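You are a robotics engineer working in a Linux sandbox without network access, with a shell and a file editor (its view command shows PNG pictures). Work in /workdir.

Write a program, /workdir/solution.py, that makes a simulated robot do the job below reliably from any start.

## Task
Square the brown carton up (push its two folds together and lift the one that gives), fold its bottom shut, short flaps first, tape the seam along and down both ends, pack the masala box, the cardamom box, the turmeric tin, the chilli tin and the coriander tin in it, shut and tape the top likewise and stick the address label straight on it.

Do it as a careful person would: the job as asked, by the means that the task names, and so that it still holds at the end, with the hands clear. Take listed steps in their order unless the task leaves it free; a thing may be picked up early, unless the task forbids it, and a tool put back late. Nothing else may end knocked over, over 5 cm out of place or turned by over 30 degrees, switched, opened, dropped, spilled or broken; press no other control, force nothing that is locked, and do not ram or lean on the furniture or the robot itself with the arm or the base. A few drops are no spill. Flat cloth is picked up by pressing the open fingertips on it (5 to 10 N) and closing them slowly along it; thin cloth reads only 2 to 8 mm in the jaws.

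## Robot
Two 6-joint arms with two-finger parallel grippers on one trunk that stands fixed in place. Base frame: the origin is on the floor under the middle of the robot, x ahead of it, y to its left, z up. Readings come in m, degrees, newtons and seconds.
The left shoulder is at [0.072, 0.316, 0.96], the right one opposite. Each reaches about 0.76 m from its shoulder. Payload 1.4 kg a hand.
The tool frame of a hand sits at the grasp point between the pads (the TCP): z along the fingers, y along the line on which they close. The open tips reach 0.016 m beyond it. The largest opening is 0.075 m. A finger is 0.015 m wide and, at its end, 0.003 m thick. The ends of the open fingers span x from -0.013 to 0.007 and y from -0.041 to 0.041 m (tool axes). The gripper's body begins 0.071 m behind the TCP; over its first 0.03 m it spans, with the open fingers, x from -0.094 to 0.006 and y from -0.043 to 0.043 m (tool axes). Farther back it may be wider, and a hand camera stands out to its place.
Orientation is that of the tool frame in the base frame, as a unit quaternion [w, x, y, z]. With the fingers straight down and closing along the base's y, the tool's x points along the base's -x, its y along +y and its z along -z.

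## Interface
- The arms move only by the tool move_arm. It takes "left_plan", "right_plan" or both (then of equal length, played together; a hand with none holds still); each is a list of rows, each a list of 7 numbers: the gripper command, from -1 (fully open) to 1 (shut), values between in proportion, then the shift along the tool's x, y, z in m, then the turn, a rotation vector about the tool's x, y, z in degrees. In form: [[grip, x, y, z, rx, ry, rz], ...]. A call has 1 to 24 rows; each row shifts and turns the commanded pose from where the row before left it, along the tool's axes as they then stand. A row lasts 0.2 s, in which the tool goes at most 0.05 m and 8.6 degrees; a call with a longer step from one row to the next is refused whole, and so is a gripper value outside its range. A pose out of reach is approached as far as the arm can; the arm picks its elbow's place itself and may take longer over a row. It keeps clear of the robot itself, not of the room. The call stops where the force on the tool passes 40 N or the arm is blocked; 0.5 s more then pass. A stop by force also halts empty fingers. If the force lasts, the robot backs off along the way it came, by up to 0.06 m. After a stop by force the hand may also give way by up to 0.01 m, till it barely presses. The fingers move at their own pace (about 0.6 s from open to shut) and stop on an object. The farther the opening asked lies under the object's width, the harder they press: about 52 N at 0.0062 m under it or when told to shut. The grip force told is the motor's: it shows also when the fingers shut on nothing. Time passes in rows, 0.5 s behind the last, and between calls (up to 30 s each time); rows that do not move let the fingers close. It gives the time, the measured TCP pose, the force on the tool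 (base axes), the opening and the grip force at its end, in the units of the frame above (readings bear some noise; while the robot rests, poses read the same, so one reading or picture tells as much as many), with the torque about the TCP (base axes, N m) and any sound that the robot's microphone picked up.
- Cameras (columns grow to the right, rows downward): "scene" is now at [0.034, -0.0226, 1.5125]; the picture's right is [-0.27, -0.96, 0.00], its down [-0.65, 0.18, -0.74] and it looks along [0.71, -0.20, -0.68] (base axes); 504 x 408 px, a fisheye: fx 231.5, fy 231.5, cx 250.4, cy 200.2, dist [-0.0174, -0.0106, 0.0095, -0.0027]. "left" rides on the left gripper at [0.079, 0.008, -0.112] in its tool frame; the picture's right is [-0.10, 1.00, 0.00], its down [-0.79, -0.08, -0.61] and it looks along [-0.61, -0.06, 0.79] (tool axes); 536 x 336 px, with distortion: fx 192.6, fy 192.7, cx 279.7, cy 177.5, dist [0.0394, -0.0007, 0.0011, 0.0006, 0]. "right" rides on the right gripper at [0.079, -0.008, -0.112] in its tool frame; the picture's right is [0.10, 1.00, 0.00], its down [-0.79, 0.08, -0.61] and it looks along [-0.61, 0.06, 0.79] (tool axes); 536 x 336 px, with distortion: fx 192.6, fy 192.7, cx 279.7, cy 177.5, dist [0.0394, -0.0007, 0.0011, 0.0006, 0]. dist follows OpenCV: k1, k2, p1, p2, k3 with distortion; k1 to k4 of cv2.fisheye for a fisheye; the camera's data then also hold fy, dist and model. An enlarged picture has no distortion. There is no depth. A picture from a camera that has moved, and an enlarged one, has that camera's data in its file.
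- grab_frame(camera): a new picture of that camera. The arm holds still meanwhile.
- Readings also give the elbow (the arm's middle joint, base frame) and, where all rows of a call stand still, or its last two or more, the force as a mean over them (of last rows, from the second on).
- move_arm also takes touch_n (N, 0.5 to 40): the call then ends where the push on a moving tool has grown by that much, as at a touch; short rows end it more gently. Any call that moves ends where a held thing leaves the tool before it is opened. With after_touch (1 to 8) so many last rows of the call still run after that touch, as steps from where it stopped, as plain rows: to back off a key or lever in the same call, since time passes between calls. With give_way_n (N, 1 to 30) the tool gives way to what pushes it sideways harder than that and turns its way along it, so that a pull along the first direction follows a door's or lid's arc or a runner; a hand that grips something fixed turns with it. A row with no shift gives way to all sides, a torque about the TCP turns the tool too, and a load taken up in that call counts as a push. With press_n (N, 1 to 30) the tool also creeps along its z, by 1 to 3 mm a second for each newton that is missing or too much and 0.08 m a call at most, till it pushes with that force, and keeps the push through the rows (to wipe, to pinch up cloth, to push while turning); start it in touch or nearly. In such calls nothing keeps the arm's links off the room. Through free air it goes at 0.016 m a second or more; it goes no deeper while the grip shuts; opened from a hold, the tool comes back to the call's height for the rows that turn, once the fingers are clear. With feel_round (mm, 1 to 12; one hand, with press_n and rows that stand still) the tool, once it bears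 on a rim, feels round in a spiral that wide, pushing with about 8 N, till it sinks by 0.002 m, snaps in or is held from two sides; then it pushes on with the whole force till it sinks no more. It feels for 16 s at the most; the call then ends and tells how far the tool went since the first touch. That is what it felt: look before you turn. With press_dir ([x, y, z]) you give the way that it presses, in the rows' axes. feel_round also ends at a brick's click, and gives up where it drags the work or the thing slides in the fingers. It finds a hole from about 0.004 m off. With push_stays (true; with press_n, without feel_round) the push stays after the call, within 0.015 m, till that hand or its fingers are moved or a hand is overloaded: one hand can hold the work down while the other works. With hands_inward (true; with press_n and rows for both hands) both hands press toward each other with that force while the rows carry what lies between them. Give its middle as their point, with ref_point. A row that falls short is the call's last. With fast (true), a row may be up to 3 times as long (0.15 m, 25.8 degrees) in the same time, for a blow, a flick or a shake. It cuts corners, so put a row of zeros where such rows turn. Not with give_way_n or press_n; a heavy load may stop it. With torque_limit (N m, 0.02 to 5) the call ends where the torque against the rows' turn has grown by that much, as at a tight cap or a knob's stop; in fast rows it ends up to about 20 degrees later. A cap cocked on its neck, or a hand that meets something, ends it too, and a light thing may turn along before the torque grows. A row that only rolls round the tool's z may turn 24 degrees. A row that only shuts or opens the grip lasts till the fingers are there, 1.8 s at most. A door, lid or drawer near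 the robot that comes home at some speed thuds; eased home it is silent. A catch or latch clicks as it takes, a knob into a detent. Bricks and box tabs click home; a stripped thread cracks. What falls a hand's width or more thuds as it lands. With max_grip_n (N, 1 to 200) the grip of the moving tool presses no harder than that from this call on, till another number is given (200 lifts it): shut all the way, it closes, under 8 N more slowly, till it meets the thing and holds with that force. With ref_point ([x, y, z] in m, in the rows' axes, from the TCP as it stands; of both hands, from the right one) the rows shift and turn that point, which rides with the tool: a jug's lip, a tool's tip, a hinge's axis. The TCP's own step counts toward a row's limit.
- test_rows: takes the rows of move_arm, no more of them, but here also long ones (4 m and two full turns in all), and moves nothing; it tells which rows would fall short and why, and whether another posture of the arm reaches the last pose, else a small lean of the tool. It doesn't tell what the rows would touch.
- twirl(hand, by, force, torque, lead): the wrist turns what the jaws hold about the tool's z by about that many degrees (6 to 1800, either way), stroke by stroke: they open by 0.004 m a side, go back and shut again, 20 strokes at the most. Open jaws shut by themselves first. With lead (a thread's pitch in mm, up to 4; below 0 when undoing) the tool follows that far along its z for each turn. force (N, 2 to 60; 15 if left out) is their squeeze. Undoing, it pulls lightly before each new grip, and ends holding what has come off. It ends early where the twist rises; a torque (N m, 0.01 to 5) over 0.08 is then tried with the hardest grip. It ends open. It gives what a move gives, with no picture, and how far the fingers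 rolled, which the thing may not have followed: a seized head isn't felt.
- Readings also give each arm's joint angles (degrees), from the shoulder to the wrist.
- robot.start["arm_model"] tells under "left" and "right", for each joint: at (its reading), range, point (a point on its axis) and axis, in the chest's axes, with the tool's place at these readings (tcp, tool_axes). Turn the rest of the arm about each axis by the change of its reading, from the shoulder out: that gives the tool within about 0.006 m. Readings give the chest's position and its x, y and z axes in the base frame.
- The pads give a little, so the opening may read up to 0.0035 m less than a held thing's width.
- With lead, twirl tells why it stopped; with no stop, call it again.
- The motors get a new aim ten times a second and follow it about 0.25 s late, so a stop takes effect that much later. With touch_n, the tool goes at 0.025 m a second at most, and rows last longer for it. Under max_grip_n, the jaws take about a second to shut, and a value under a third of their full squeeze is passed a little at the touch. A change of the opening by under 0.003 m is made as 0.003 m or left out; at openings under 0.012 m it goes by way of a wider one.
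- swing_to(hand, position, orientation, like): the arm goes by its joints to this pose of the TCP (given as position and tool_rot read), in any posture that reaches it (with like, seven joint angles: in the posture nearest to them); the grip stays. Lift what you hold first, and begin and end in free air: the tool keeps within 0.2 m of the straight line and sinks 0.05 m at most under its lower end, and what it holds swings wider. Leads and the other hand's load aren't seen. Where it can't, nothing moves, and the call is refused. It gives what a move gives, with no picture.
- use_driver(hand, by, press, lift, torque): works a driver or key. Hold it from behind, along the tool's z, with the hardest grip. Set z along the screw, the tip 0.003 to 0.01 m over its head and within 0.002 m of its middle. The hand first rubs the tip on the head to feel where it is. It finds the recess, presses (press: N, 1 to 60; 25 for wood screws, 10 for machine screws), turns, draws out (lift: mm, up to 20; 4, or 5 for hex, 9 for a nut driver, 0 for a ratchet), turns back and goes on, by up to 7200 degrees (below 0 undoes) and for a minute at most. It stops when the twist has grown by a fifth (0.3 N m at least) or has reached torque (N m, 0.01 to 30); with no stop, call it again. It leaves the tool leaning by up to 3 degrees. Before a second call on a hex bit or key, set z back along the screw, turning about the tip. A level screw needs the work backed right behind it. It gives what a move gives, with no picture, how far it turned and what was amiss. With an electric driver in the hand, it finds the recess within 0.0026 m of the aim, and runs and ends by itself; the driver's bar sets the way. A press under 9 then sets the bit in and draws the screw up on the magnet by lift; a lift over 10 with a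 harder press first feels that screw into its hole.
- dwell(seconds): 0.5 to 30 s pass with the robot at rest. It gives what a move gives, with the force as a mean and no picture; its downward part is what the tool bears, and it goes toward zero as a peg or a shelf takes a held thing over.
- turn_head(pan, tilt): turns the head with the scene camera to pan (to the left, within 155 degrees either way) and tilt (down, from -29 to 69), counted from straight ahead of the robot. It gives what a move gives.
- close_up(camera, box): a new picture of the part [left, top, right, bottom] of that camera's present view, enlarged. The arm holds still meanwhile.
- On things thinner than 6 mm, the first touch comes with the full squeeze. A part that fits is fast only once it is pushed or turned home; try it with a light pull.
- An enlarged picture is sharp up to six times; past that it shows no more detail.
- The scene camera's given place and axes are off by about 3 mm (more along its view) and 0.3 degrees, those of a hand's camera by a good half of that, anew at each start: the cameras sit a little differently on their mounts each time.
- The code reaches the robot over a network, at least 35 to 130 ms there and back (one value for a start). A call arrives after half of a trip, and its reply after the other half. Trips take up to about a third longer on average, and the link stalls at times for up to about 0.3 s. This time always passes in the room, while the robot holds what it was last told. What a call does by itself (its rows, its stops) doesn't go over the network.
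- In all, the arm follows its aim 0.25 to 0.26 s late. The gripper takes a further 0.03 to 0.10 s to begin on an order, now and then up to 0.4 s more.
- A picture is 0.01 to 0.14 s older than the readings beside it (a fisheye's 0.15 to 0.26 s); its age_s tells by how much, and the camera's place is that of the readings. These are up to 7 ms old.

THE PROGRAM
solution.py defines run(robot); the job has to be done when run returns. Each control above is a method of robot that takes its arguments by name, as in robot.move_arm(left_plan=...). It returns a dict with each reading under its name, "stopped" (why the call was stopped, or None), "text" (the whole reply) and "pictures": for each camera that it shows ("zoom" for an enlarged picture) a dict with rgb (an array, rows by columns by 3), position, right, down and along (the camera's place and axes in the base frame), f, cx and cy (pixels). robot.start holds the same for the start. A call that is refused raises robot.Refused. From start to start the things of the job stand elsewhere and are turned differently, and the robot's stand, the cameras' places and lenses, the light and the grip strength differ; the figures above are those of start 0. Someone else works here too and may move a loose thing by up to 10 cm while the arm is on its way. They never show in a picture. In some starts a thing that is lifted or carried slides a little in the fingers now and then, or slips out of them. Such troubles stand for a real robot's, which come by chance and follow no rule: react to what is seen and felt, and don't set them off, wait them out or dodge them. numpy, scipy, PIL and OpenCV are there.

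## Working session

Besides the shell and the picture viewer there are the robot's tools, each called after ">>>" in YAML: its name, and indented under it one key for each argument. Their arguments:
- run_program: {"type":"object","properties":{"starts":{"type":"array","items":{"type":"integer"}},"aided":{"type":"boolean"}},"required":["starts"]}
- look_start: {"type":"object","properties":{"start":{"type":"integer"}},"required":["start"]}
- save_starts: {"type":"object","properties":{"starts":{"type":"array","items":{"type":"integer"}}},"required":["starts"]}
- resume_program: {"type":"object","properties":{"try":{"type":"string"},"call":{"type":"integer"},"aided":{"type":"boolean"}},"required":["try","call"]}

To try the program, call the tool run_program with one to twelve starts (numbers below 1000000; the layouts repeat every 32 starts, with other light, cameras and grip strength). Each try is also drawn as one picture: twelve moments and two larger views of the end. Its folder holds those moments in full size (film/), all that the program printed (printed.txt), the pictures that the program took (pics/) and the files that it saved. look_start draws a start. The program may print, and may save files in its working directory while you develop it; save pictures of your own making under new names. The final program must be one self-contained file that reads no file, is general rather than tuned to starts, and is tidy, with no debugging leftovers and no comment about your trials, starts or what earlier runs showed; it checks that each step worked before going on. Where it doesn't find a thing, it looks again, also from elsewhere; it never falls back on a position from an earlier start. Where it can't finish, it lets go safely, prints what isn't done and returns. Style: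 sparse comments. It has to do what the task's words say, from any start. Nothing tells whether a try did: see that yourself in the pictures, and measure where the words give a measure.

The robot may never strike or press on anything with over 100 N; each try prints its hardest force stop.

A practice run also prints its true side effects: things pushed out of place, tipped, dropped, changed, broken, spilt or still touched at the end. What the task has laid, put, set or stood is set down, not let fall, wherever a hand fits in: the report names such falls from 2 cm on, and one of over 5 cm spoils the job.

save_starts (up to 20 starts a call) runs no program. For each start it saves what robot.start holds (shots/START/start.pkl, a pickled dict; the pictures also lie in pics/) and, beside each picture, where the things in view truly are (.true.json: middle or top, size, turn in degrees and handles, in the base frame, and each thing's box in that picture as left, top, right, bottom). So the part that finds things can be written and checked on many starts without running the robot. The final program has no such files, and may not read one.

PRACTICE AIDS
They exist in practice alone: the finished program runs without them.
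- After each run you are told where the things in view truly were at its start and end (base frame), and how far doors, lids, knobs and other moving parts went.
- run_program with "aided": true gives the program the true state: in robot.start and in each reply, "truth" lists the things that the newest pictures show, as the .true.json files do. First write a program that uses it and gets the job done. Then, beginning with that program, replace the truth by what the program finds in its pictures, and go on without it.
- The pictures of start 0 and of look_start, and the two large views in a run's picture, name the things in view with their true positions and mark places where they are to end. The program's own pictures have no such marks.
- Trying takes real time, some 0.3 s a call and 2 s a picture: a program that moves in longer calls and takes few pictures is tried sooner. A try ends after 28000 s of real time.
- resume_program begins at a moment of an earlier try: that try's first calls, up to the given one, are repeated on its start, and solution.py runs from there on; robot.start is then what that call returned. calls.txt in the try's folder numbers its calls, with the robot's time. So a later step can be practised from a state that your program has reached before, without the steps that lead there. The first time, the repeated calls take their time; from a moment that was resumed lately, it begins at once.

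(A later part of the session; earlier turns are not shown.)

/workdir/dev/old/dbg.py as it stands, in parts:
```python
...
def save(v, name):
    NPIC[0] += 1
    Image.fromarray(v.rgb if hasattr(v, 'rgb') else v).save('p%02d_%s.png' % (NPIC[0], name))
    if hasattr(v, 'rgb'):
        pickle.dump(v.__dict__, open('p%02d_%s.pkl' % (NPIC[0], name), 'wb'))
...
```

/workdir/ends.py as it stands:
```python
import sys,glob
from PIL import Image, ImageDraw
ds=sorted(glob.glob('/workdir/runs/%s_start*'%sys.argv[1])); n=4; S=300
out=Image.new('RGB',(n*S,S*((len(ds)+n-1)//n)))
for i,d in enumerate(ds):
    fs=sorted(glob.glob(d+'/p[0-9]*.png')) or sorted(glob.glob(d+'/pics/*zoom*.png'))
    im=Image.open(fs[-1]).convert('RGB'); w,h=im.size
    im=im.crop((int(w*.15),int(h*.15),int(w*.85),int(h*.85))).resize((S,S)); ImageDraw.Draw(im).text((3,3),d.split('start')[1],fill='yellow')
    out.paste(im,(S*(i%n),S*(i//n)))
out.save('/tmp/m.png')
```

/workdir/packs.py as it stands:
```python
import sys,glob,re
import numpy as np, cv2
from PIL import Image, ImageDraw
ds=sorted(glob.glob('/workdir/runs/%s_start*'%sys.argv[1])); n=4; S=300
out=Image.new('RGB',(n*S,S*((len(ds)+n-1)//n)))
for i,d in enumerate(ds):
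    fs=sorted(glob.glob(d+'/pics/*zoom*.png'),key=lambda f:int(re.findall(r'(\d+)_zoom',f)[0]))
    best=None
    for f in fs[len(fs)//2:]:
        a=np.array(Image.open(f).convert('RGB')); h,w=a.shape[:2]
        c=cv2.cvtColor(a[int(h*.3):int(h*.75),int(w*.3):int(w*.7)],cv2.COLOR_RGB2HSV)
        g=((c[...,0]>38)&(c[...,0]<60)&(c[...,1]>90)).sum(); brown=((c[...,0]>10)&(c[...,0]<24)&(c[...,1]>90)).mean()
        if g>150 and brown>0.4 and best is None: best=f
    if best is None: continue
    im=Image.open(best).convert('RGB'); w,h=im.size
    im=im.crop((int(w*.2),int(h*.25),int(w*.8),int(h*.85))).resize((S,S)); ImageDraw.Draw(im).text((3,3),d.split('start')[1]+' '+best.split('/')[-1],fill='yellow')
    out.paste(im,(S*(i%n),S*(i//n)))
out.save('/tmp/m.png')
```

>>> run_program:
  starts: [706,707,708,709,710,711,712,713,714,715]

```text
start 706: the program ran to its end; ended at 1582 s after 734 calls; force stops 0; side effects: none; picture: runs/170_start706/film.png
truly, at the start (base frame, m): masala box middle [0.378, 0.426, 0.758], turned -6.0 degrees; brown carton inside top [0.456, 0.168, 0.818], turned -120.0 degrees; cardamom box middle [0.659, 0.379, 0.758], turned -106.0 degrees; turmeric tin middle [0.619, 0.585, 0.76], turned 94.0 degrees; chilli tin middle [0.512, 0.554, 0.76], turned -97.0 degrees; coriander tin middle [0.548, 0.383, 0.76], turned 50.0 degrees; address label middle [0.397, -0.371, 0.815], turned -89.0 degrees; brown carton right bottom flap middle [0.33, 0.027, 0.744], turned to -0.0 degrees (shut 90.0, open 0.0); brown carton back bottom flap middle [0.344, 0.059, 0.751], turned to 0.0 degrees (shut 90.0, open 0.0); brown carton back wall middle [0.421, 0.015, 0.751], turned to 178.0 degrees (shut 90.0, open 0.0); brown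 carton back top flap middle [0.498, -0.029, 0.751], turned to 0.0 degrees (shut 90.0, open 0.0); brown carton front bottom flap middle [0.418, 0.189, 0.742], turned to 0.0 degrees (shut 90.0, open 0.0); brown carton left bottom flap middle [0.439, 0.218, 0.748], turned to 0.0 degrees (shut 90.0, open 0.0); red tape gun middle [0.488, -0.181, 0.769], turned 2.0 degrees; brown carton left wall middle [0.512, 0.176, 0.748], turned to 2.0 degrees (shut 90.0, open 0.0); brown carton front top flap middle [0.572, 0.102, 0.742], turned to 0.0 degrees (shut 90.0, open 0.0)
truly, at the end (base frame, m): brown carton middle [0.401, 0.086, 0.792], turned 32.0 degrees; coriander tin middle [0.425, 0.014, 0.766], turned 146.0 degrees; address label middle [0.446, -0.003, 0.845], turned -58.0 degrees
truly, parts that move: brown carton right bottom flap turns from 90 (shut) to 0 (open) degrees: -0 at the start, -0 to 172 on the way, 89.9 at the end; brown carton back bottom flap turns from 90 (shut) to 0 (open) degrees: 0 at the start, -13.9 to 90.5 on the way, 90 at the end; brown carton back wall turns from 90 (shut) to 0 (open) degrees: 178 at the start, 45 to 178 on the way, 92.5 at the end; brown carton back top flap turns from 90 (shut) to 0 (open) degrees: 0 at the start, -80.5 to 90.3 on the way, 90.3 at the end; brown carton front bottom flap turns from 90 (shut) to 0 (open) degrees: 0 at the start, -6.5 to 90.5 on the way, 90 at the end; brown carton left bottom flap turns from 90 (shut) to 0 (open) degrees: 0 at the start, 0 to 172 on the way, 89.7 at the end; brown carton left wall turns from 90 (shut) to 0 (open) degrees: 2 at the start, 2 to 107.8 on the way, 87.5 at the end; brown carton front top flap turns from 90 (shut) to 0 (open) degrees: 0 at the start, -74.3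 to 90.3 on the way, 90.3 at the end
The carton is packed, taped and labelled.

start 707: the program ran to its end; ended at 1513 s after 729 calls; force stops 0; side effects: none; picture: runs/170_start707/film.png
truly, at the start (base frame, m): brown carton middle [0.424, 0.126, 0.742], turned -91.0 degrees; masala box middle [0.315, 0.299, 0.758], turned -98.0 degrees; brown carton inside top [0.379, 0.127, 0.818], turned -91.0 degrees; cardamom box middle [0.584, 0.362, 0.758], turned 14.0 degrees; turmeric tin middle [0.396, 0.35, 0.76], turned -86.0 degrees; chilli tin middle [0.507, 0.467, 0.76], turned 75.0 degrees; coriander tin middle [0.622, 0.484, 0.76], turned -100.0 degrees; address label middle [0.494, -0.416, 0.815], turned -95.0 degrees; brown carton back bottom flap middle [0.332, -0.022, 0.751], turned to 0.0 degrees (shut 90.0, open 0.0); brown carton back wall middle [0.421, -0.024, 0.751], turned to 178.0 degrees (shut 90.0, open 0.0); brown carton front bottom flap middle [0.335, 0.128, 0.742], turned to 0.0 degrees (shut 90.0, open 0.0); brown carton left bottom flap middle [0.34, 0.163, 0.748], turned to 0.0 degrees (shut 90.0, open 0.0); brown carton left wall middle [0.425, 0.161, 0.748], turned to 2.0 degrees (shut 90.0, open 0.0); brown carton back top flap middle [0.51, -0.026, 0.751], turned to 0.0 degrees (shut 90.0, open 0.0); brown carton front top flap middle [0.513, 0.124, 0.742], turned to 0.0 degrees (shut 90.0, open 0.0); brown carton left top flap middle [0.509, 0.159, 0.748], turned to 0.0 degrees (shut 90.0, open 0.0)
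truly, at the end (base frame, m): brown carton middle [0.397, 0.076, 0.792], turned 29.0 degrees; coriander tin middle [0.421, -0.002, 0.766], turned -81.0 degrees; address label middle [0.442, -0.008, 0.845], turned -62.0 degrees
truly, parts that move: brown carton back bottom flap turns from 90 (shut) to 0 (open) degrees: 0 at the start, -28.6 to 90.5 on the way, 90 at the end; brown carton back wall turns from 90 (shut) to 0 (open) degrees: 178 at the start, 45 to 178 on the way, 92.6 at the end; brown carton front bottom flap turns from 90 (shut) to 0 (open) degrees: 0 at the start, -4.7 to 90.5 on the way, 90 at the end; brown carton left bottom flap turns from 90 (shut) to 0 (open) degrees: 0 at the start, 0 to 172 on the way, 89.7 at the end; brown carton left wall turns from 90 (shut) to 0 (open) degrees: 2 at the start, 2 to 104.6 on the way, 87.4 at the end; brown carton back top flap turns from 90 (shut) to 0 (open) degrees: 0 at the start, -78.3 to 90.3 on the way, 90.3 at the end; brown carton front top flap turns from 90 (shut) to 0 (open) degrees: 0 at the start, -74.7 to 90.3 on the way, 90.3 at the end; brown carton left top flap turns from 90 (shut) to 0 (open) degrees: 0 at the start, -78.4 to 116.5 on the way, 90 at the end
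The carton is packed, taped and labelled.

start 708: the program ran to its end; ended at 1468 s after 694 calls; force stops 0; side effects: none; picture: runs/170_start708/film.png
truly, at the start (base frame, m): brown carton middle [0.415, 0.075, 0.742], turned -90.0 degrees; masala box middle [0.519, 0.409, 0.758], turned 13.0 degrees; brown carton inside top [0.37, 0.075, 0.818], turned -90.0 degrees; cardamom box middle [0.475, 0.239, 0.758], turned 13.0 degrees; turmeric tin middle [0.418, 0.329, 0.76], turned 102.0 degrees; chilli tin middle [0.416, 0.47, 0.76], turned 54.0 degrees; coriander tin middle [0.642, 0.329, 0.76], turned -43.0 degrees; address label middle [0.405, -0.43, 0.815], turned -90.0 degrees; brown carton back bottom flap middle [0.326, -0.075, 0.751], turned to 0.0 degrees (shut 90.0, open 0.0); brown carton front bottom flap middle [0.326, 0.075, 0.742], turned to 0.0 degrees (shut 90.0, open 0.0); brown carton back wall middle [0.415, -0.075, 0.751], turned to 178.0 degrees (shut 90.0, open 0.0); brown carton left bottom flap middle [0.33, 0.11, 0.748], turned to 0.0 degrees (shut 90.0, open 0.0); brown carton left wall middle [0.415, 0.11, 0.748], turned to 2.0 degrees (shut 90.0, open 0.0); brown carton back top flap middle [0.504, -0.075, 0.751], turned to 0.0 degrees (shut 90.0, open 0.0); brown carton front top flap middle [0.504, 0.075, 0.742], turned to 0.0 degrees (shut 90.0, open 0.0); brown carton left top flap middle [0.5, 0.11, 0.748], turned to 0.0 degrees (shut 90.0, open 0.0)
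truly, at the end (base frame, m): brown carton middle [0.398, 0.06, 0.792], turned 32.0 degrees; coriander tin middle [0.423, -0.017, 0.766], turned -11.0 degrees; address label middle [0.446, -0.027, 0.845], turned -60.0 degrees
truly, parts that move: brown carton back bottom flap turns from 90 (shut) to 0 (open) degrees: 0 at the start, -30.7 to 90.5 on the way, 90 at the end; brown carton front bottom flap turns from 90 (shut) to 0 (open) degrees: 0 at the start, -4 to 90.5 on the way, 90 at the end; brown carton back wall turns from 90 (shut) to 0 (open) degrees: 178 at the start, 45 to 178 on the way, 92.5 at the end; brown carton left bottom flap turns from 90 (shut) to 0 (open) degrees: 0 at the start, 0 to 172 on the way, 89.7 at the end; brown carton left wall turns from 90 (shut) to 0 (open) degrees: 2 at the start, 2 to 135 on the way, 87.5 at the end; brown carton back top flap turns from 90 (shut) to 0 (open) degrees: 0 at the start, -82 to 90.3 on the way, 90.3 at the end; brown carton front top flap turns from 90 (shut) to 0 (open) degrees: 0 at the start, -79.4 to 90.3 on the way, 90.3 at the end; brown carton left top flap turns from 90 (shut) to 0 (open) degrees: 0 at the start, -69.6 to 111.7 on the way, 90 at the end
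The carton is packed, taped and labelled.

start 709: the program ran to its end; ended at 1698 s after 817 calls; force stops 0; side effects: none; picture: runs/170_start709/film.png
truly, at the start (base frame, m): brown carton middle [0.434, 0.035, 0.742], turned -76.0 degrees; masala box middle [0.543, 0.263, 0.758], turned 146.0 degrees; brown carton inside top [0.391, 0.025, 0.818], turned -76.0 degrees; cardamom box middle [0.637, 0.371, 0.758], turned -158.0 degrees; turmeric tin middle [0.398, 0.257, 0.76], turned 32.0 degrees; chilli tin middle [0.363, 0.367, 0.76], turned 143.0 degrees; coriander tin middle [0.716, 0.237, 0.76], turned -154.0 degrees; address label middle [0.404, -0.446, 0.815], turned -85.0 degrees; label feeder middle [0.43, -0.444, 0.777], turned -85.0 degrees; brown carton left bottom flap middle [0.344, 0.05, 0.748], turned to 0.0 degrees (shut 90.0, open 0.0); brown carton left wall middle [0.426, 0.07, 0.748], turned to 2.0 degrees (shut 90.0, open 0.0); brown carton front bottom flap middle [0.348, 0.015, 0.742], turned to 0.0 degrees (shut 90.0, open 0.0); brown carton left top flap middle [0.509, 0.089, 0.748], turned to 0.0 degrees (shut 90.0, open 0.0); red tape gun middle [0.488, -0.281, 0.769], turned 2.0 degrees; brown carton right bottom flap middle [0.395, -0.164, 0.744], turned to -0.0 degrees (shut 90.0, open 0.0); brown carton front top flap middle [0.521, 0.056, 0.742], turned to 0.0 degrees (shut 90.0, open 0.0)
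truly, at the end (base frame, m): brown carton middle [0.393, 0.064, 0.792], turned 33.0 degrees; chilli tin middle [0.34, -0.005, 0.768], turned -153.0 degrees; coriander tin middle [0.389, -0.027, 0.768], turned -120.0 degrees; address label middle [0.444, -0.022, 0.845], turned -57.0 degrees
truly, parts that move: brown carton left bottom flap turns from 90 (shut) to 0 (open) degrees: 0 at the start, 0 to 172 on the way, 89.7 at the end; brown carton left wall turns from 90 (shut) to 0 (open) degrees: 2 at the start, 2 to 135 on the way, 87.4 at the end; brown carton front bottom flap turns from 90 (shut) to 0 (open) degrees: 0 at the start, -4.1 to 90.5 on the way, 90 at the end; brown carton left top flap turns from 90 (shut) to 0 (open) degrees: 0 at the start, -77.8 to 127.9 on the way, 89.9 at the end; brown carton right bottom flap turns from 90 (shut) to 0 (open) degrees: -0 at the start, -0.5 to 172 on the way, 89.9 at the end; brown carton front top flap turns from 90 (shut) to 0 (open) degrees: 0 at the start, -74.2 to 90.3 on the way, 90.2 at the end; brown carton back bottom flap turns from 90 (shut) to 0 (open) degrees: 0 at the start, -30.9 to 90.5 on the way, 90 at the end; brown carton back wall turns from 90 (shut) to 0 (open) degrees: 178 at the start, 45 to 178 on the way, 92.6 at the end
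The carton is packed, taped and labelled.

start 710: the program ran to its end; ended at 1426 s after 691 calls; force stops 0; side effects: none; picture: runs/170_start710/film.png
truly, at the start (base frame, m): brown carton middle [0.405, -0.033, 0.742], turned -95.0 degrees; masala box middle [0.421, 0.157, 0.758], turned -46.0 degrees; brown carton inside top [0.36, -0.029, 0.818], turned -95.0 degrees; cardamom box middle [0.546, 0.301, 0.758], turned 69.0 degrees; turmeric tin middle [0.3, 0.215, 0.76], turned 57.0 degrees; chilli tin middle [0.431, 0.343, 0.76], turned -167.0 degrees; coriander tin middle [0.564, 0.181, 0.76], turned -154.0 degrees; address label middle [0.433, -0.562, 0.815], turned -62.0 degrees; brown carton back bottom flap middle [0.302, -0.174, 0.751], turned to 0.0 degrees (shut 90.0, open 0.0); brown carton back wall middle [0.391, -0.183, 0.751], turned to 178.0 degrees (shut 90.0, open 0.0); brown carton front bottom flap middle [0.316, -0.025, 0.742], turned to 0.0 degrees (shut 90.0, open 0.0); brown carton left bottom flap middle [0.324, 0.01, 0.748], turned to 0.0 degrees (shut 90.0, open 0.0); brown carton left wall middle [0.408, 0.002, 0.748], turned to 2.0 degrees (shut 90.0, open 0.0); brown carton back top flap middle [0.479, -0.191, 0.751], turned to 0.0 degrees (shut 90.0, open 0.0); brown carton front top flap middle [0.493, -0.042, 0.742], turned to 0.0 degrees (shut 90.0, open 0.0); brown carton left top flap middle [0.493, -0.006, 0.748], turned to 0.0 degrees (shut 90.0, open 0.0)
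truly, at the end (base frame, m): brown carton middle [0.404, 0.062, 0.792], turned 33.0 degrees; coriander tin middle [0.427, -0.013, 0.766], turned -110.0 degrees; address label middle [0.453, -0.022, 0.845], turned -58.0 degrees
truly, parts that move: brown carton back bottom flap turns from 90 (shut) to 0 (open) degrees: 0 at the start, -27.9 to 90.5 on the way, 90 at the end; brown carton back wall turns from 90 (shut) to 0 (open) degrees: 178 at the start, 45 to 178 on the way, 92.5 at the end; brown carton front bottom flap turns from 90 (shut) to 0 (open) degrees: 0 at the start, -2.7 to 90.5 on the way, 90 at the end; brown carton left bottom flap turns from 90 (shut) to 0 (open) degrees: 0 at the start, -0.1 to 172 on the way, 89.7 at the end; brown carton left wall turns from 90 (shut) to 0 (open) degrees: 2 at the start, 2 to 135 on the way, 87.5 at the end; brown carton back top flap turns from 90 (shut) to 0 (open) degrees: 0 at the start, -76.6 to 90.3 on the way, 90.3 at the end; brown carton front top flap turns from 90 (shut) to 0 (open) degrees: 0 at the start, -72.9 to 90.3 on the way, 90.2 at the end; brown carton left top flap turns from 90 (shut) to 0 (open) degrees: 0 at the start, -76.8 to 106.9 on the way, 90 at the end
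The carton is packed, taped and labelled.

start 711: the program ran to its end; ended at 1559 s after 730 calls; force stops 0; side effects: none; picture: runs/170_start711/film.png
truly, at the start (base frame, m): brown carton middle [0.415, 0.075, 0.742], turned -90.0 degrees; masala box middle [0.546, 0.409, 0.758], turned -145.0 degrees; brown carton inside top [0.37, 0.075, 0.818], turned -90.0 degrees; cardamom box middle [0.598, 0.136, 0.758], turned -42.0 degrees; turmeric tin middle [0.441, 0.463, 0.76], turned 123.0 degrees; chilli tin middle [0.305, 0.339, 0.76], turned 51.0 degrees; coriander tin middle [0.448, 0.237, 0.76], turned -94.0 degrees; address label middle [0.405, -0.43, 0.815], turned -90.0 degrees; label feeder middle [0.431, -0.43, 0.777], turned -90.0 degrees; red tape gun middle [0.439, -0.281, 0.769], turned 2.0 degrees; brown carton left bottom flap middle [0.33, 0.11, 0.748], turned to 0.0 degrees (shut 90.0, open 0.0); brown carton left wall middle [0.415, 0.11, 0.748], turned to 2.0 degrees (shut 90.0, open 0.0); brown carton front bottom flap middle [0.326, 0.075, 0.742], turned to 0.0 degrees (shut 90.0, open 0.0); brown carton left top flap middle [0.5, 0.11, 0.748], turned to 0.0 degrees (shut 90.0, open 0.0); brown carton right bottom flap middle [0.33, -0.11, 0.744], turned to -0.0 degrees (shut 90.0, open 0.0); brown carton front top flap middle [0.504, 0.075, 0.742], turned to 0.0 degrees (shut 90.0, open 0.0)
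truly, at the end (base frame, m): brown carton middle [0.401, 0.079, 0.792], turned 28.0 degrees; coriander tin middle [0.416, -0.003, 0.767], turned -57.0 degrees; address label middle [0.446, -0.011, 0.845], turned -62.0 degrees
truly, parts that move: brown carton left bottom flap turns from 90 (shut) to 0 (open) degrees: 0 at the start, 0 to 172 on the way, 89.7 at the end; brown carton left wall turns from 90 (shut) to 0 (open) degrees: 2 at the start, 2 to 135 on the way, 87.4 at the end; brown carton front bottom flap turns from 90 (shut) to 0 (open) degrees: 0 at the start, -4.5 to 90.5 on the way, 90 at the end; brown carton left top flap turns from 90 (shut) to 0 (open) degrees: 0 at the start, -77.2 to 112.4 on the way, 89.9 at the end; brown carton right bottom flap turns from 90 (shut) to 0 (open) degrees: -0 at the start, -0 to 172 on the way, 89.9 at the end; brown carton front top flap turns from 90 (shut) to 0 (open) degrees: 0 at the start, -70.5 to 90.3 on the way, 90.2 at the end; brown carton right wall turns from 90 (shut) to 0 (open) degrees: 2 at the start, 2 to 103.8 on the way, 87.4 at the end; brown carton back bottom flap turns from 90 (shut) to 0 (open) degrees: 0 at the start, -26.5 to 90.5 on the way, 90 at the end
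The carton is packed, taped and labelled.

start 712: the program ran to its end; ended at 1482 s after 712 calls; force stops 0; side effects: none; picture: runs/170_start712/film.png
truly, at the start (base frame, m): brown carton middle [0.387, 0.043, 0.742], turned -80.0 degrees; masala box middle [0.401, 0.398, 0.758], turned -156.0 degrees; brown carton inside top [0.343, 0.035, 0.818], turned -80.0 degrees; cardamom box middle [0.584, 0.302, 0.758], turned 114.0 degrees; turmeric tin middle [0.489, 0.234, 0.76], turned -144.0 degrees; chilli tin middle [0.385, 0.303, 0.76], turned -52.0 degrees; coriander tin middle [0.598, 0.011, 0.76], turned -5.0 degrees; brown carton back bottom flap middle [0.325, -0.12, 0.751], turned to 0.0 degrees (shut 90.0, open 0.0); brown carton back wall middle [0.413, -0.105, 0.751], turned to 178.0 degrees (shut 90.0, open 0.0); brown carton front bottom flap middle [0.299, 0.027, 0.742], turned to 0.0 degrees (shut 90.0, open 0.0); brown carton left bottom flap middle [0.297, 0.063, 0.748], turned to 0.0 degrees (shut 90.0, open 0.0); brown carton left wall middle [0.381, 0.077, 0.748], turned to 2.0 degrees (shut 90.0, open 0.0); brown carton back top flap middle [0.5, -0.089, 0.751], turned to 0.0 degrees (shut 90.0, open 0.0); brown carton front top flap middle [0.474, 0.058, 0.742], turned to 0.0 degrees (shut 90.0, open 0.0); brown carton left top flap middle [0.464, 0.092, 0.748], turned to 0.0 degrees (shut 90.0, open 0.0); red tape gun middle [0.438, -0.331, 0.769], turned 2.0 degrees
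truly, at the end (base frame, m): brown carton middle [0.404, 0.08, 0.792], turned 30.0 degrees; coriander tin middle [0.425, 0.003, 0.766], turned 53.0 degrees; address label middle [0.451, -0.013, 0.845], turned -62.0 degrees; label feeder middle [0.386, -0.49, 0.777], turned -98.0 degrees
truly, parts that move: brown carton back bottom flap turns from 90 (shut) to 0 (open) degrees: 0 at the start, -29.4 to 90.5 on the way, 90 at the end; brown carton back wall turns from 90 (shut) to 0 (open) degrees: 178 at the start, 45 to 178 on the way, 92.5 at the end; brown carton front bottom flap turns from 90 (shut) to 0 (open) degrees: 0 at the start, -3.9 to 90.4 on the way, 90 at the end; brown carton left bottom flap turns from 90 (shut) to 0 (open) degrees: 0 at the start, 0 to 172 on the way, 89.7 at the end; brown carton left wall turns from 90 (shut) to 0 (open) degrees: 2 at the start, 2 to 135 on the way, 87.5 at the end; brown carton back top flap turns from 90 (shut) to 0 (open) degrees: 0 at the start, -76.4 to 90.3 on the way, 90.3 at the end; brown carton front top flap turns from 90 (shut) to 0 (open) degrees: 0 at the start, -75.1 to 90.3 on the way, 90.3 at the end; brown carton left top flap turns from 90 (shut) to 0 (open) degrees: 0 at the start, -77.1 to 114.4 on the way, 90 at the end
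The carton is packed, taped and labelled.

start 713: the program ran to its end; ended at 1471 s after 708 calls; force stops 0; side effects: none; picture: runs/170_start713/film.png
truly, at the start (base frame, m): brown carton middle [0.349, 0.067, 0.742], turned -60.0 degrees; masala box middle [0.557, 0.134, 0.758], turned -92.0 degrees; brown carton inside top [0.31, 0.045, 0.818], turned -60.0 degrees; cardamom box middle [0.511, 0.26, 0.758], turned 78.0 degrees; turmeric tin middle [0.226, 0.338, 0.76], turned 32.0 degrees; chilli tin middle [0.391, 0.3, 0.76], turned 45.0 degrees; coriander tin middle [0.252, 0.466, 0.76], turned -110.0 degrees; brown carton front bottom flap middle [0.272, 0.023, 0.742], turned to 0.0 degrees (shut 90.0, open 0.0); brown carton left bottom flap middle [0.258, 0.056, 0.748], turned to 0.0 degrees (shut 90.0, open 0.0); brown carton back bottom flap middle [0.345, -0.107, 0.751], turned to 0.0 degrees (shut 90.0, open 0.0); brown carton left wall middle [0.332, 0.098, 0.748], turned to 2.0 degrees (shut 90.0, open 0.0); brown carton back wall middle [0.423, -0.063, 0.751], turned to 178.0 degrees (shut 90.0, open 0.0); brown carton left top flap middle [0.405, 0.14, 0.748], turned to 0.0 degrees (shut 90.0, open 0.0); brown carton front top flap middle [0.426, 0.111, 0.742], turned to 0.0 degrees (shut 90.0, open 0.0); brown carton back top flap middle [0.5, -0.019, 0.751], turned to 0.0 degrees (shut 90.0, open 0.0); red tape gun middle [0.388, -0.281, 0.769], turned 2.0 degrees
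truly, at the end (base frame, m): brown carton middle [0.4, 0.063, 0.792], turned 33.0 degrees; coriander tin middle [0.43, -0.009, 0.766], turned -150.0 degrees; address label middle [0.449, -0.022, 0.845], turned -57.0 degrees; label feeder middle [0.351, -0.472, 0.777], turned -81.0 degrees
truly, parts that move: brown carton front bottom flap turns from 90 (shut) to 0 (open) degrees: 0 at the start, -8.2 to 90.5 on the way, 90 at the end; brown carton left bottom flap turns from 90 (shut) to 0 (open) degrees: 0 at the start, 0 to 172 on the way, 89.7 at the end; brown carton back bottom flap turns from 90 (shut) to 0 (open) degrees: 0 at the start, -31.6 to 90.4 on the way, 90 at the end; brown carton left wall turns from 90 (shut) to 0 (open) degrees: 2 at the start, 2 to 135 on the way, 87.5 at the end; brown carton back wall turns from 90 (shut) to 0 (open) degrees: 178 at the start, 45 to 178 on the way, 92.5 at the end; brown carton left top flap turns from 90 (shut) to 0 (open) degrees: 0 at the start, -72.7 to 111.2 on the way, 89.8 at the end; brown carton front top flap turns from 90 (shut) to 0 (open) degrees: 0 at the start, -73 to 90.3 on the way, 90 at the end; brown carton back top flap turns from 90 (shut) to 0 (open) degrees: 0 at the start, -81.7 to 90.3 on the way, 90.1 at the end
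The carton is packed, taped and labelled.

start 714: the program ran to its end; ended at 1498 s after 731 calls; force stops 0; side effects: none; picture: runs/170_start714/film.png
truly, at the start (base frame, m): brown carton middle [0.299, 0.005, 0.742], turned -86.0 degrees; masala box middle [0.45, 0.351, 0.758], turned 169.0 degrees; brown carton inside top [0.254, 0.002, 0.818], turned -86.0 degrees; cardamom box middle [0.447, 0.221, 0.758], turned -93.0 degrees; turmeric tin middle [0.349, 0.209, 0.76], turned 146.0 degrees; chilli tin middle [0.287, 0.407, 0.76], turned -92.0 degrees; coriander tin middle [0.589, 0.303, 0.76], turned 146.0 degrees; address label middle [0.345, -0.5, 0.815], turned -75.0 degrees; brown carton left wall middle [0.297, 0.04, 0.748], turned to 2.0 degrees (shut 90.0, open 0.0); brown carton front bottom flap middle [0.21, -0.001, 0.742], turned to 0.0 degrees (shut 90.0, open 0.0); brown carton left bottom flap middle [0.212, 0.034, 0.748], turned to 0.0 degrees (shut 90.0, open 0.0); brown carton back wall middle [0.309, -0.144, 0.751], turned to 178.0 degrees (shut 90.0, open 0.0); brown carton back bottom flap middle [0.221, -0.15, 0.751], turned to 0.0 degrees (shut 90.0, open 0.0); brown carton front top flap middle [0.388, 0.011, 0.742], turned to 0.0 degrees (shut 90.0, open 0.0); brown carton left top flap middle [0.381, 0.046, 0.748], turned to 0.0 degrees (shut 90.0, open 0.0); brown carton back top flap middle [0.398, -0.138, 0.751], turned to 0.0 degrees (shut 90.0, open 0.0)
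truly, at the end (base frame, m): brown carton middle [0.399, 0.075, 0.792], turned 30.0 degrees; coriander tin middle [0.419, -0.001, 0.766], turned 178.0 degrees; address label middle [0.444, -0.016, 0.845], turned -60.0 degrees; label feeder middle [0.37, -0.494, 0.777], turned -75.0 degrees
truly, parts that move: brown carton left wall turns from 90 (shut) to 0 (open) degrees: 2 at the start, 2 to 135 on the way, 87.5 at the end; brown carton front bottom flap turns from 90 (shut) to 0 (open) degrees: 0 at the start, -4.1 to 90.5 on the way, 90.2 at the end; brown carton left bottom flap turns from 90 (shut) to 0 (open) degrees: 0 at the start, 0 to 172 on the way, 89.7 at the end; brown carton back wall turns from 90 (shut) to 0 (open) degrees: 178 at the start, 45 to 178 on the way, 92.5 at the end; brown carton back bottom flap turns from 90 (shut) to 0 (open) degrees: 0 at the start, -27.7 to 90.5 on the way, 90 at the end; brown carton front top flap turns from 90 (shut) to 0 (open) degrees: 0 at the start, -73.5 to 90.3 on the way, 90.2 at the end; brown carton left top flap turns from 90 (shut) to 0 (open) degrees: 0 at the start, -71.8 to 113.5 on the way, 89.9 at the end; brown carton back top flap turns from 90 (shut) to 0 (open) degrees: 0 at the start, -76.2 to 90.3 on the way, 90.2 at the end
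The carton is packed, taped and labelled.

start 715: the program ran to its end; ended at 1399 s after 681 calls; force stops 0; side effects: none; picture: runs/170_start715/film.png
truly, at the start (base frame, m): brown carton middle [0.432, 0.021, 0.742], turned -87.0 degrees; masala box middle [0.469, 0.297, 0.758], turned 10.0 degrees; brown carton inside top [0.387, 0.019, 0.818], turned -87.0 degrees; cardamom box middle [0.601, 0.085, 0.758], turned 123.0 degrees; turmeric tin middle [0.305, 0.284, 0.76], turned 89.0 degrees; chilli tin middle [0.316, 0.401, 0.76], turned -156.0 degrees; coriander tin middle [0.417, 0.202, 0.76], turned -26.0 degrees; address label middle [0.452, -0.529, 0.815], turned -67.0 degrees; brown carton back bottom flap middle [0.35, -0.133, 0.751], turned to 0.0 degrees (shut 90.0, open 0.0); brown carton front bottom flap middle [0.343, 0.017, 0.742], turned to 0.0 degrees (shut 90.0, open 0.0); brown carton left bottom flap middle [0.345, 0.052, 0.748], turned to 0.0 degrees (shut 90.0, open 0.0); brown carton left wall middle [0.43, 0.056, 0.748], turned to 2.0 degrees (shut 90.0, open 0.0); brown carton back wall middle [0.439, -0.128, 0.751], turned to 178.0 degrees (shut 90.0, open 0.0); brown carton left top flap middle [0.515, 0.061, 0.748], turned to 0.0 degrees (shut 90.0, open 0.0); brown carton front top flap middle [0.52, 0.026, 0.742], turned to 0.0 degrees (shut 90.0, open 0.0); brown carton back top flap middle [0.528, -0.124, 0.751], turned to 0.0 degrees (shut 90.0, open 0.0)
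truly, at the end (base frame, m): brown carton middle [0.403, 0.066, 0.792], turned 33.0 degrees; coriander tin middle [0.432, -0.011, 0.766], turned 26.0 degrees; address label middle [0.45, -0.021, 0.845], turned -59.0 degrees
truly, parts that move: brown carton back bottom flap turns from 90 (shut) to 0 (open) degrees: 0 at the start, -29.9 to 90.5 on the way, 90 at the end; brown carton front bottom flap turns from 90 (shut) to 0 (open) degrees: 0 at the start, -3.6 to 90.5 on the way, 90 at the end; brown carton left bottom flap turns from 90 (shut) to 0 (open) degrees: 0 at the start, -0.3 to 172 on the way, 89.7 at the end; brown carton left wall turns from 90 (shut) to 0 (open) degrees: 2 at the start, 2 to 135 on the way, 87.5 at the end; brown carton back wall turns from 90 (shut) to 0 (open) degrees: 178 at the start, 45 to 178 on the way, 92.5 at the end; brown carton left top flap turns from 90 (shut) to 0 (open) degrees: 0 at the start, -78.9 to 113.3 on the way, 90 at the end; brown carton front top flap turns from 90 (shut) to 0 (open) degrees: 0 at the start, -70.7 to 90.3 on the way, 90.3 at the end; brown carton back top flap turns from 90 (shut) to 0 (open) degrees: 0 at the start, -80.7 to 90.3 on the way, 90.3 at the end
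The carton is packed, taped and labelled.
```

```bash
cd /workdir; cmp solution.py dev/old/final_v3.py && cmp solution.py runs/170_start715/solution.py && echo same; for r in 169 170; do python3 ends.py $r; cp /tmp/m.png /tmp/ends$r.png; python3 packs.py $r; cp /tmp/m.png /tmp/packs$r.png; done; ls runs | tail -12
```

```text
same
169_start704
169_start705
170_start706
170_start707
170_start708
170_start709
170_start710
170_start711
170_start712
170_start713
170_start714
170_start715
```

View /tmp/ends169.png

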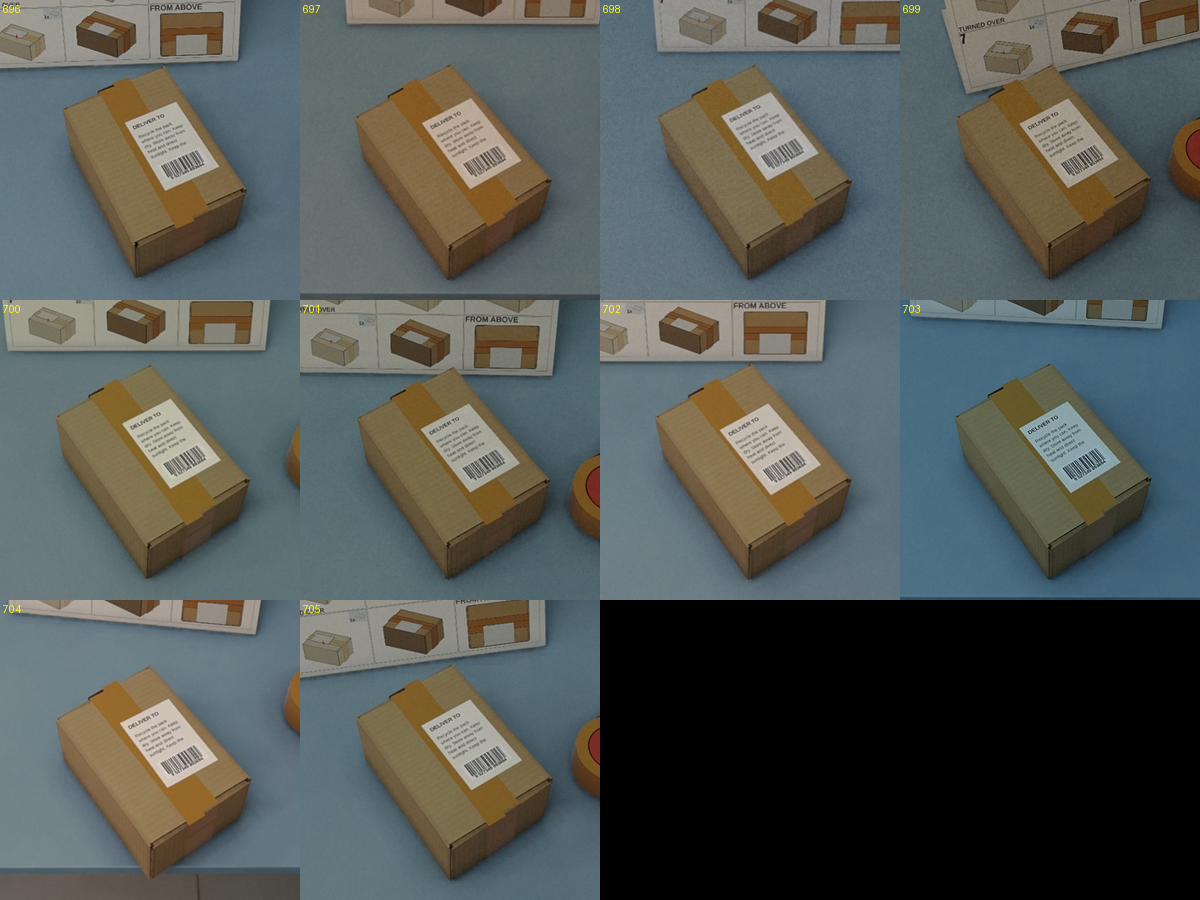

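View /tmp/packs169.png

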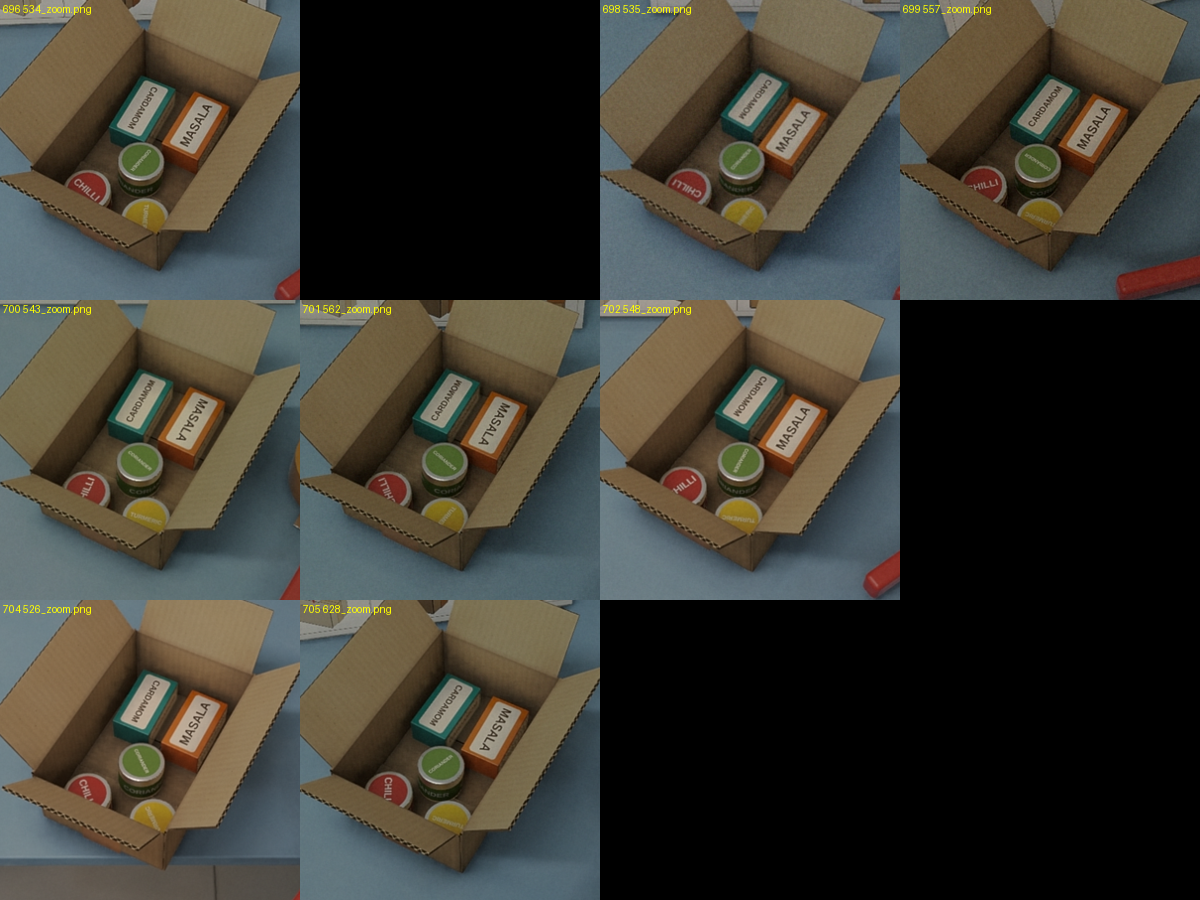

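View /tmp/ends170.png

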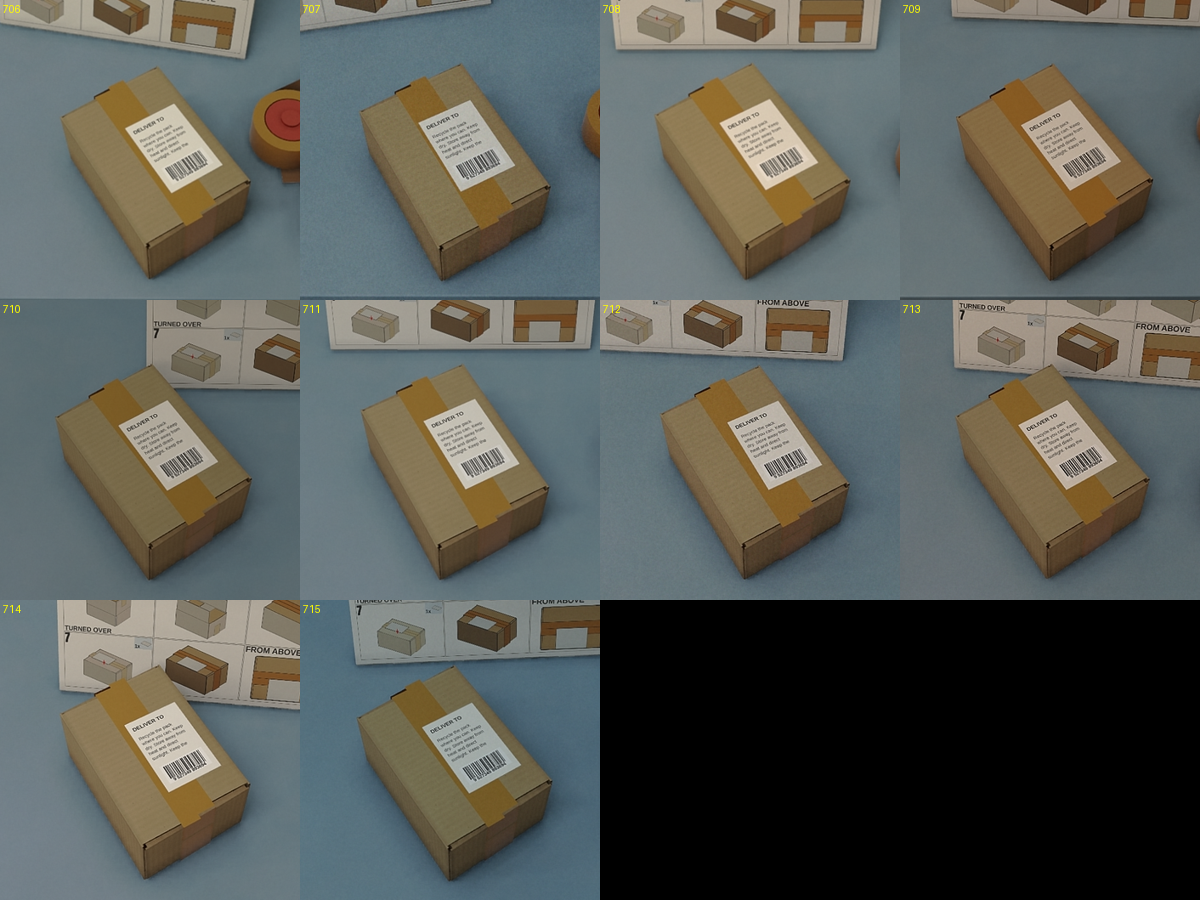

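View /tmp/packs170.png

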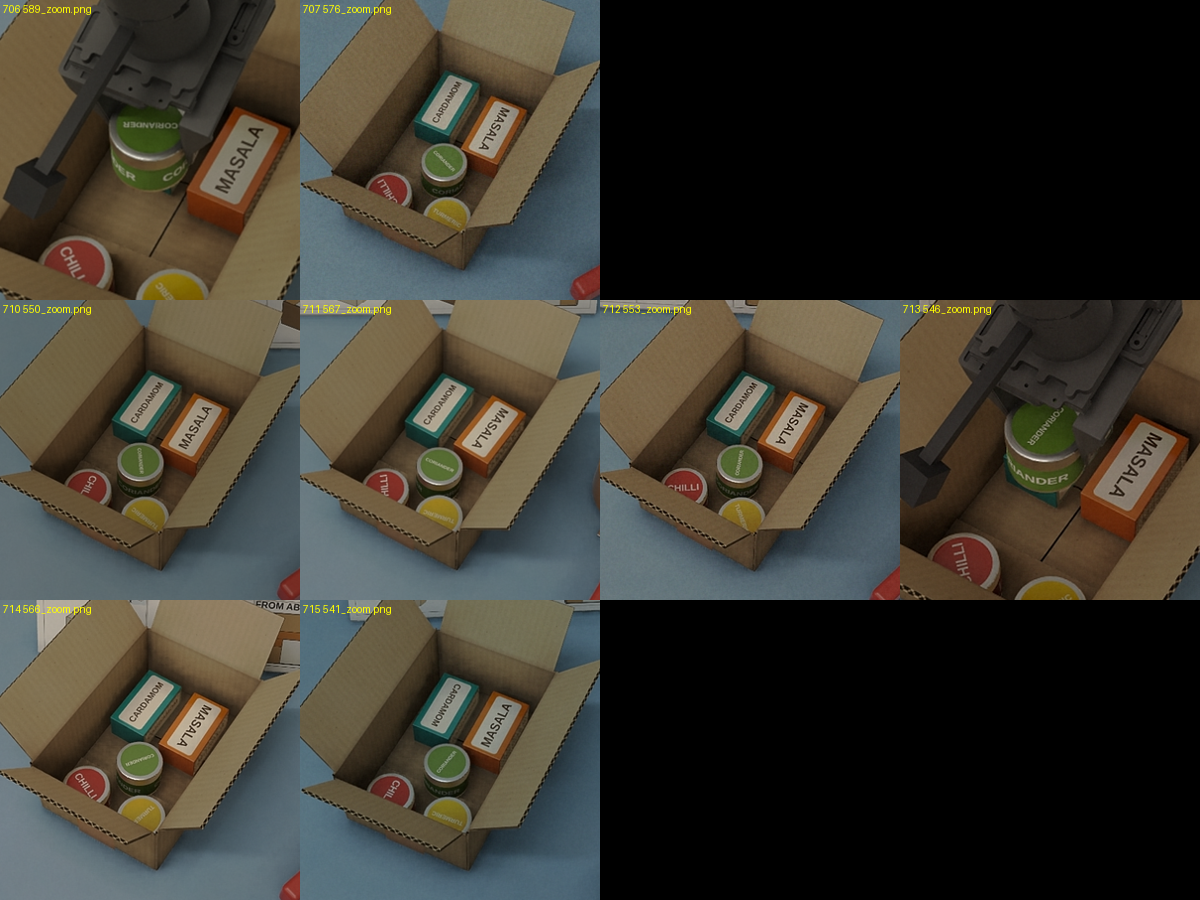

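```bash
cd /workdir; cat > /tmp/pk.py <<'EOF'
import glob,re
from PIL import Image, ImageDraw
def zooms(d): return sorted(((int(re.findall(r'(\d+)_zoom',f)[0]),f) for f in glob.glob(d+'/pics/*zoom*.png')))
def sheet(rows,S,name):
    out=Image.new('RGB',(S*max(map(len,rows)),S*len(rows)))
    for j,r in enumerate(rows):
        for i,(n,f) in enumerate(r):
            im=Image.open(f).convert('RGB'); w,h=im.size
            im=im.crop((int(w*.15),int(h*.15),int(w*.85),int(h*.85))).resize((S,S)); ImageDraw.Draw(im).text((3,3),f.split('start')[1][:3]+' %d'%n,fill='yellow'); out.paste(im,(S*i,S*j))
    out.save(name)
rows=[]
for d in ('169_start697','169_start703','170_start706','170_start708','170_start713'):
    z=zooms('runs/'+d); last=z[-1][0]
    rows.append([k for k in z if k[0]<last-135][-6:])
sheet(rows,200,'/tmp/a.png')
z=[k for k in zooms('runs/170_start709') if k[0]<690][-35:]
sheet([z[i:i+7] for i in range(0,35,7)],190,'/tmp/b.png')
EOF
python3 /tmp/pk.py
```

```text
(no output)
```

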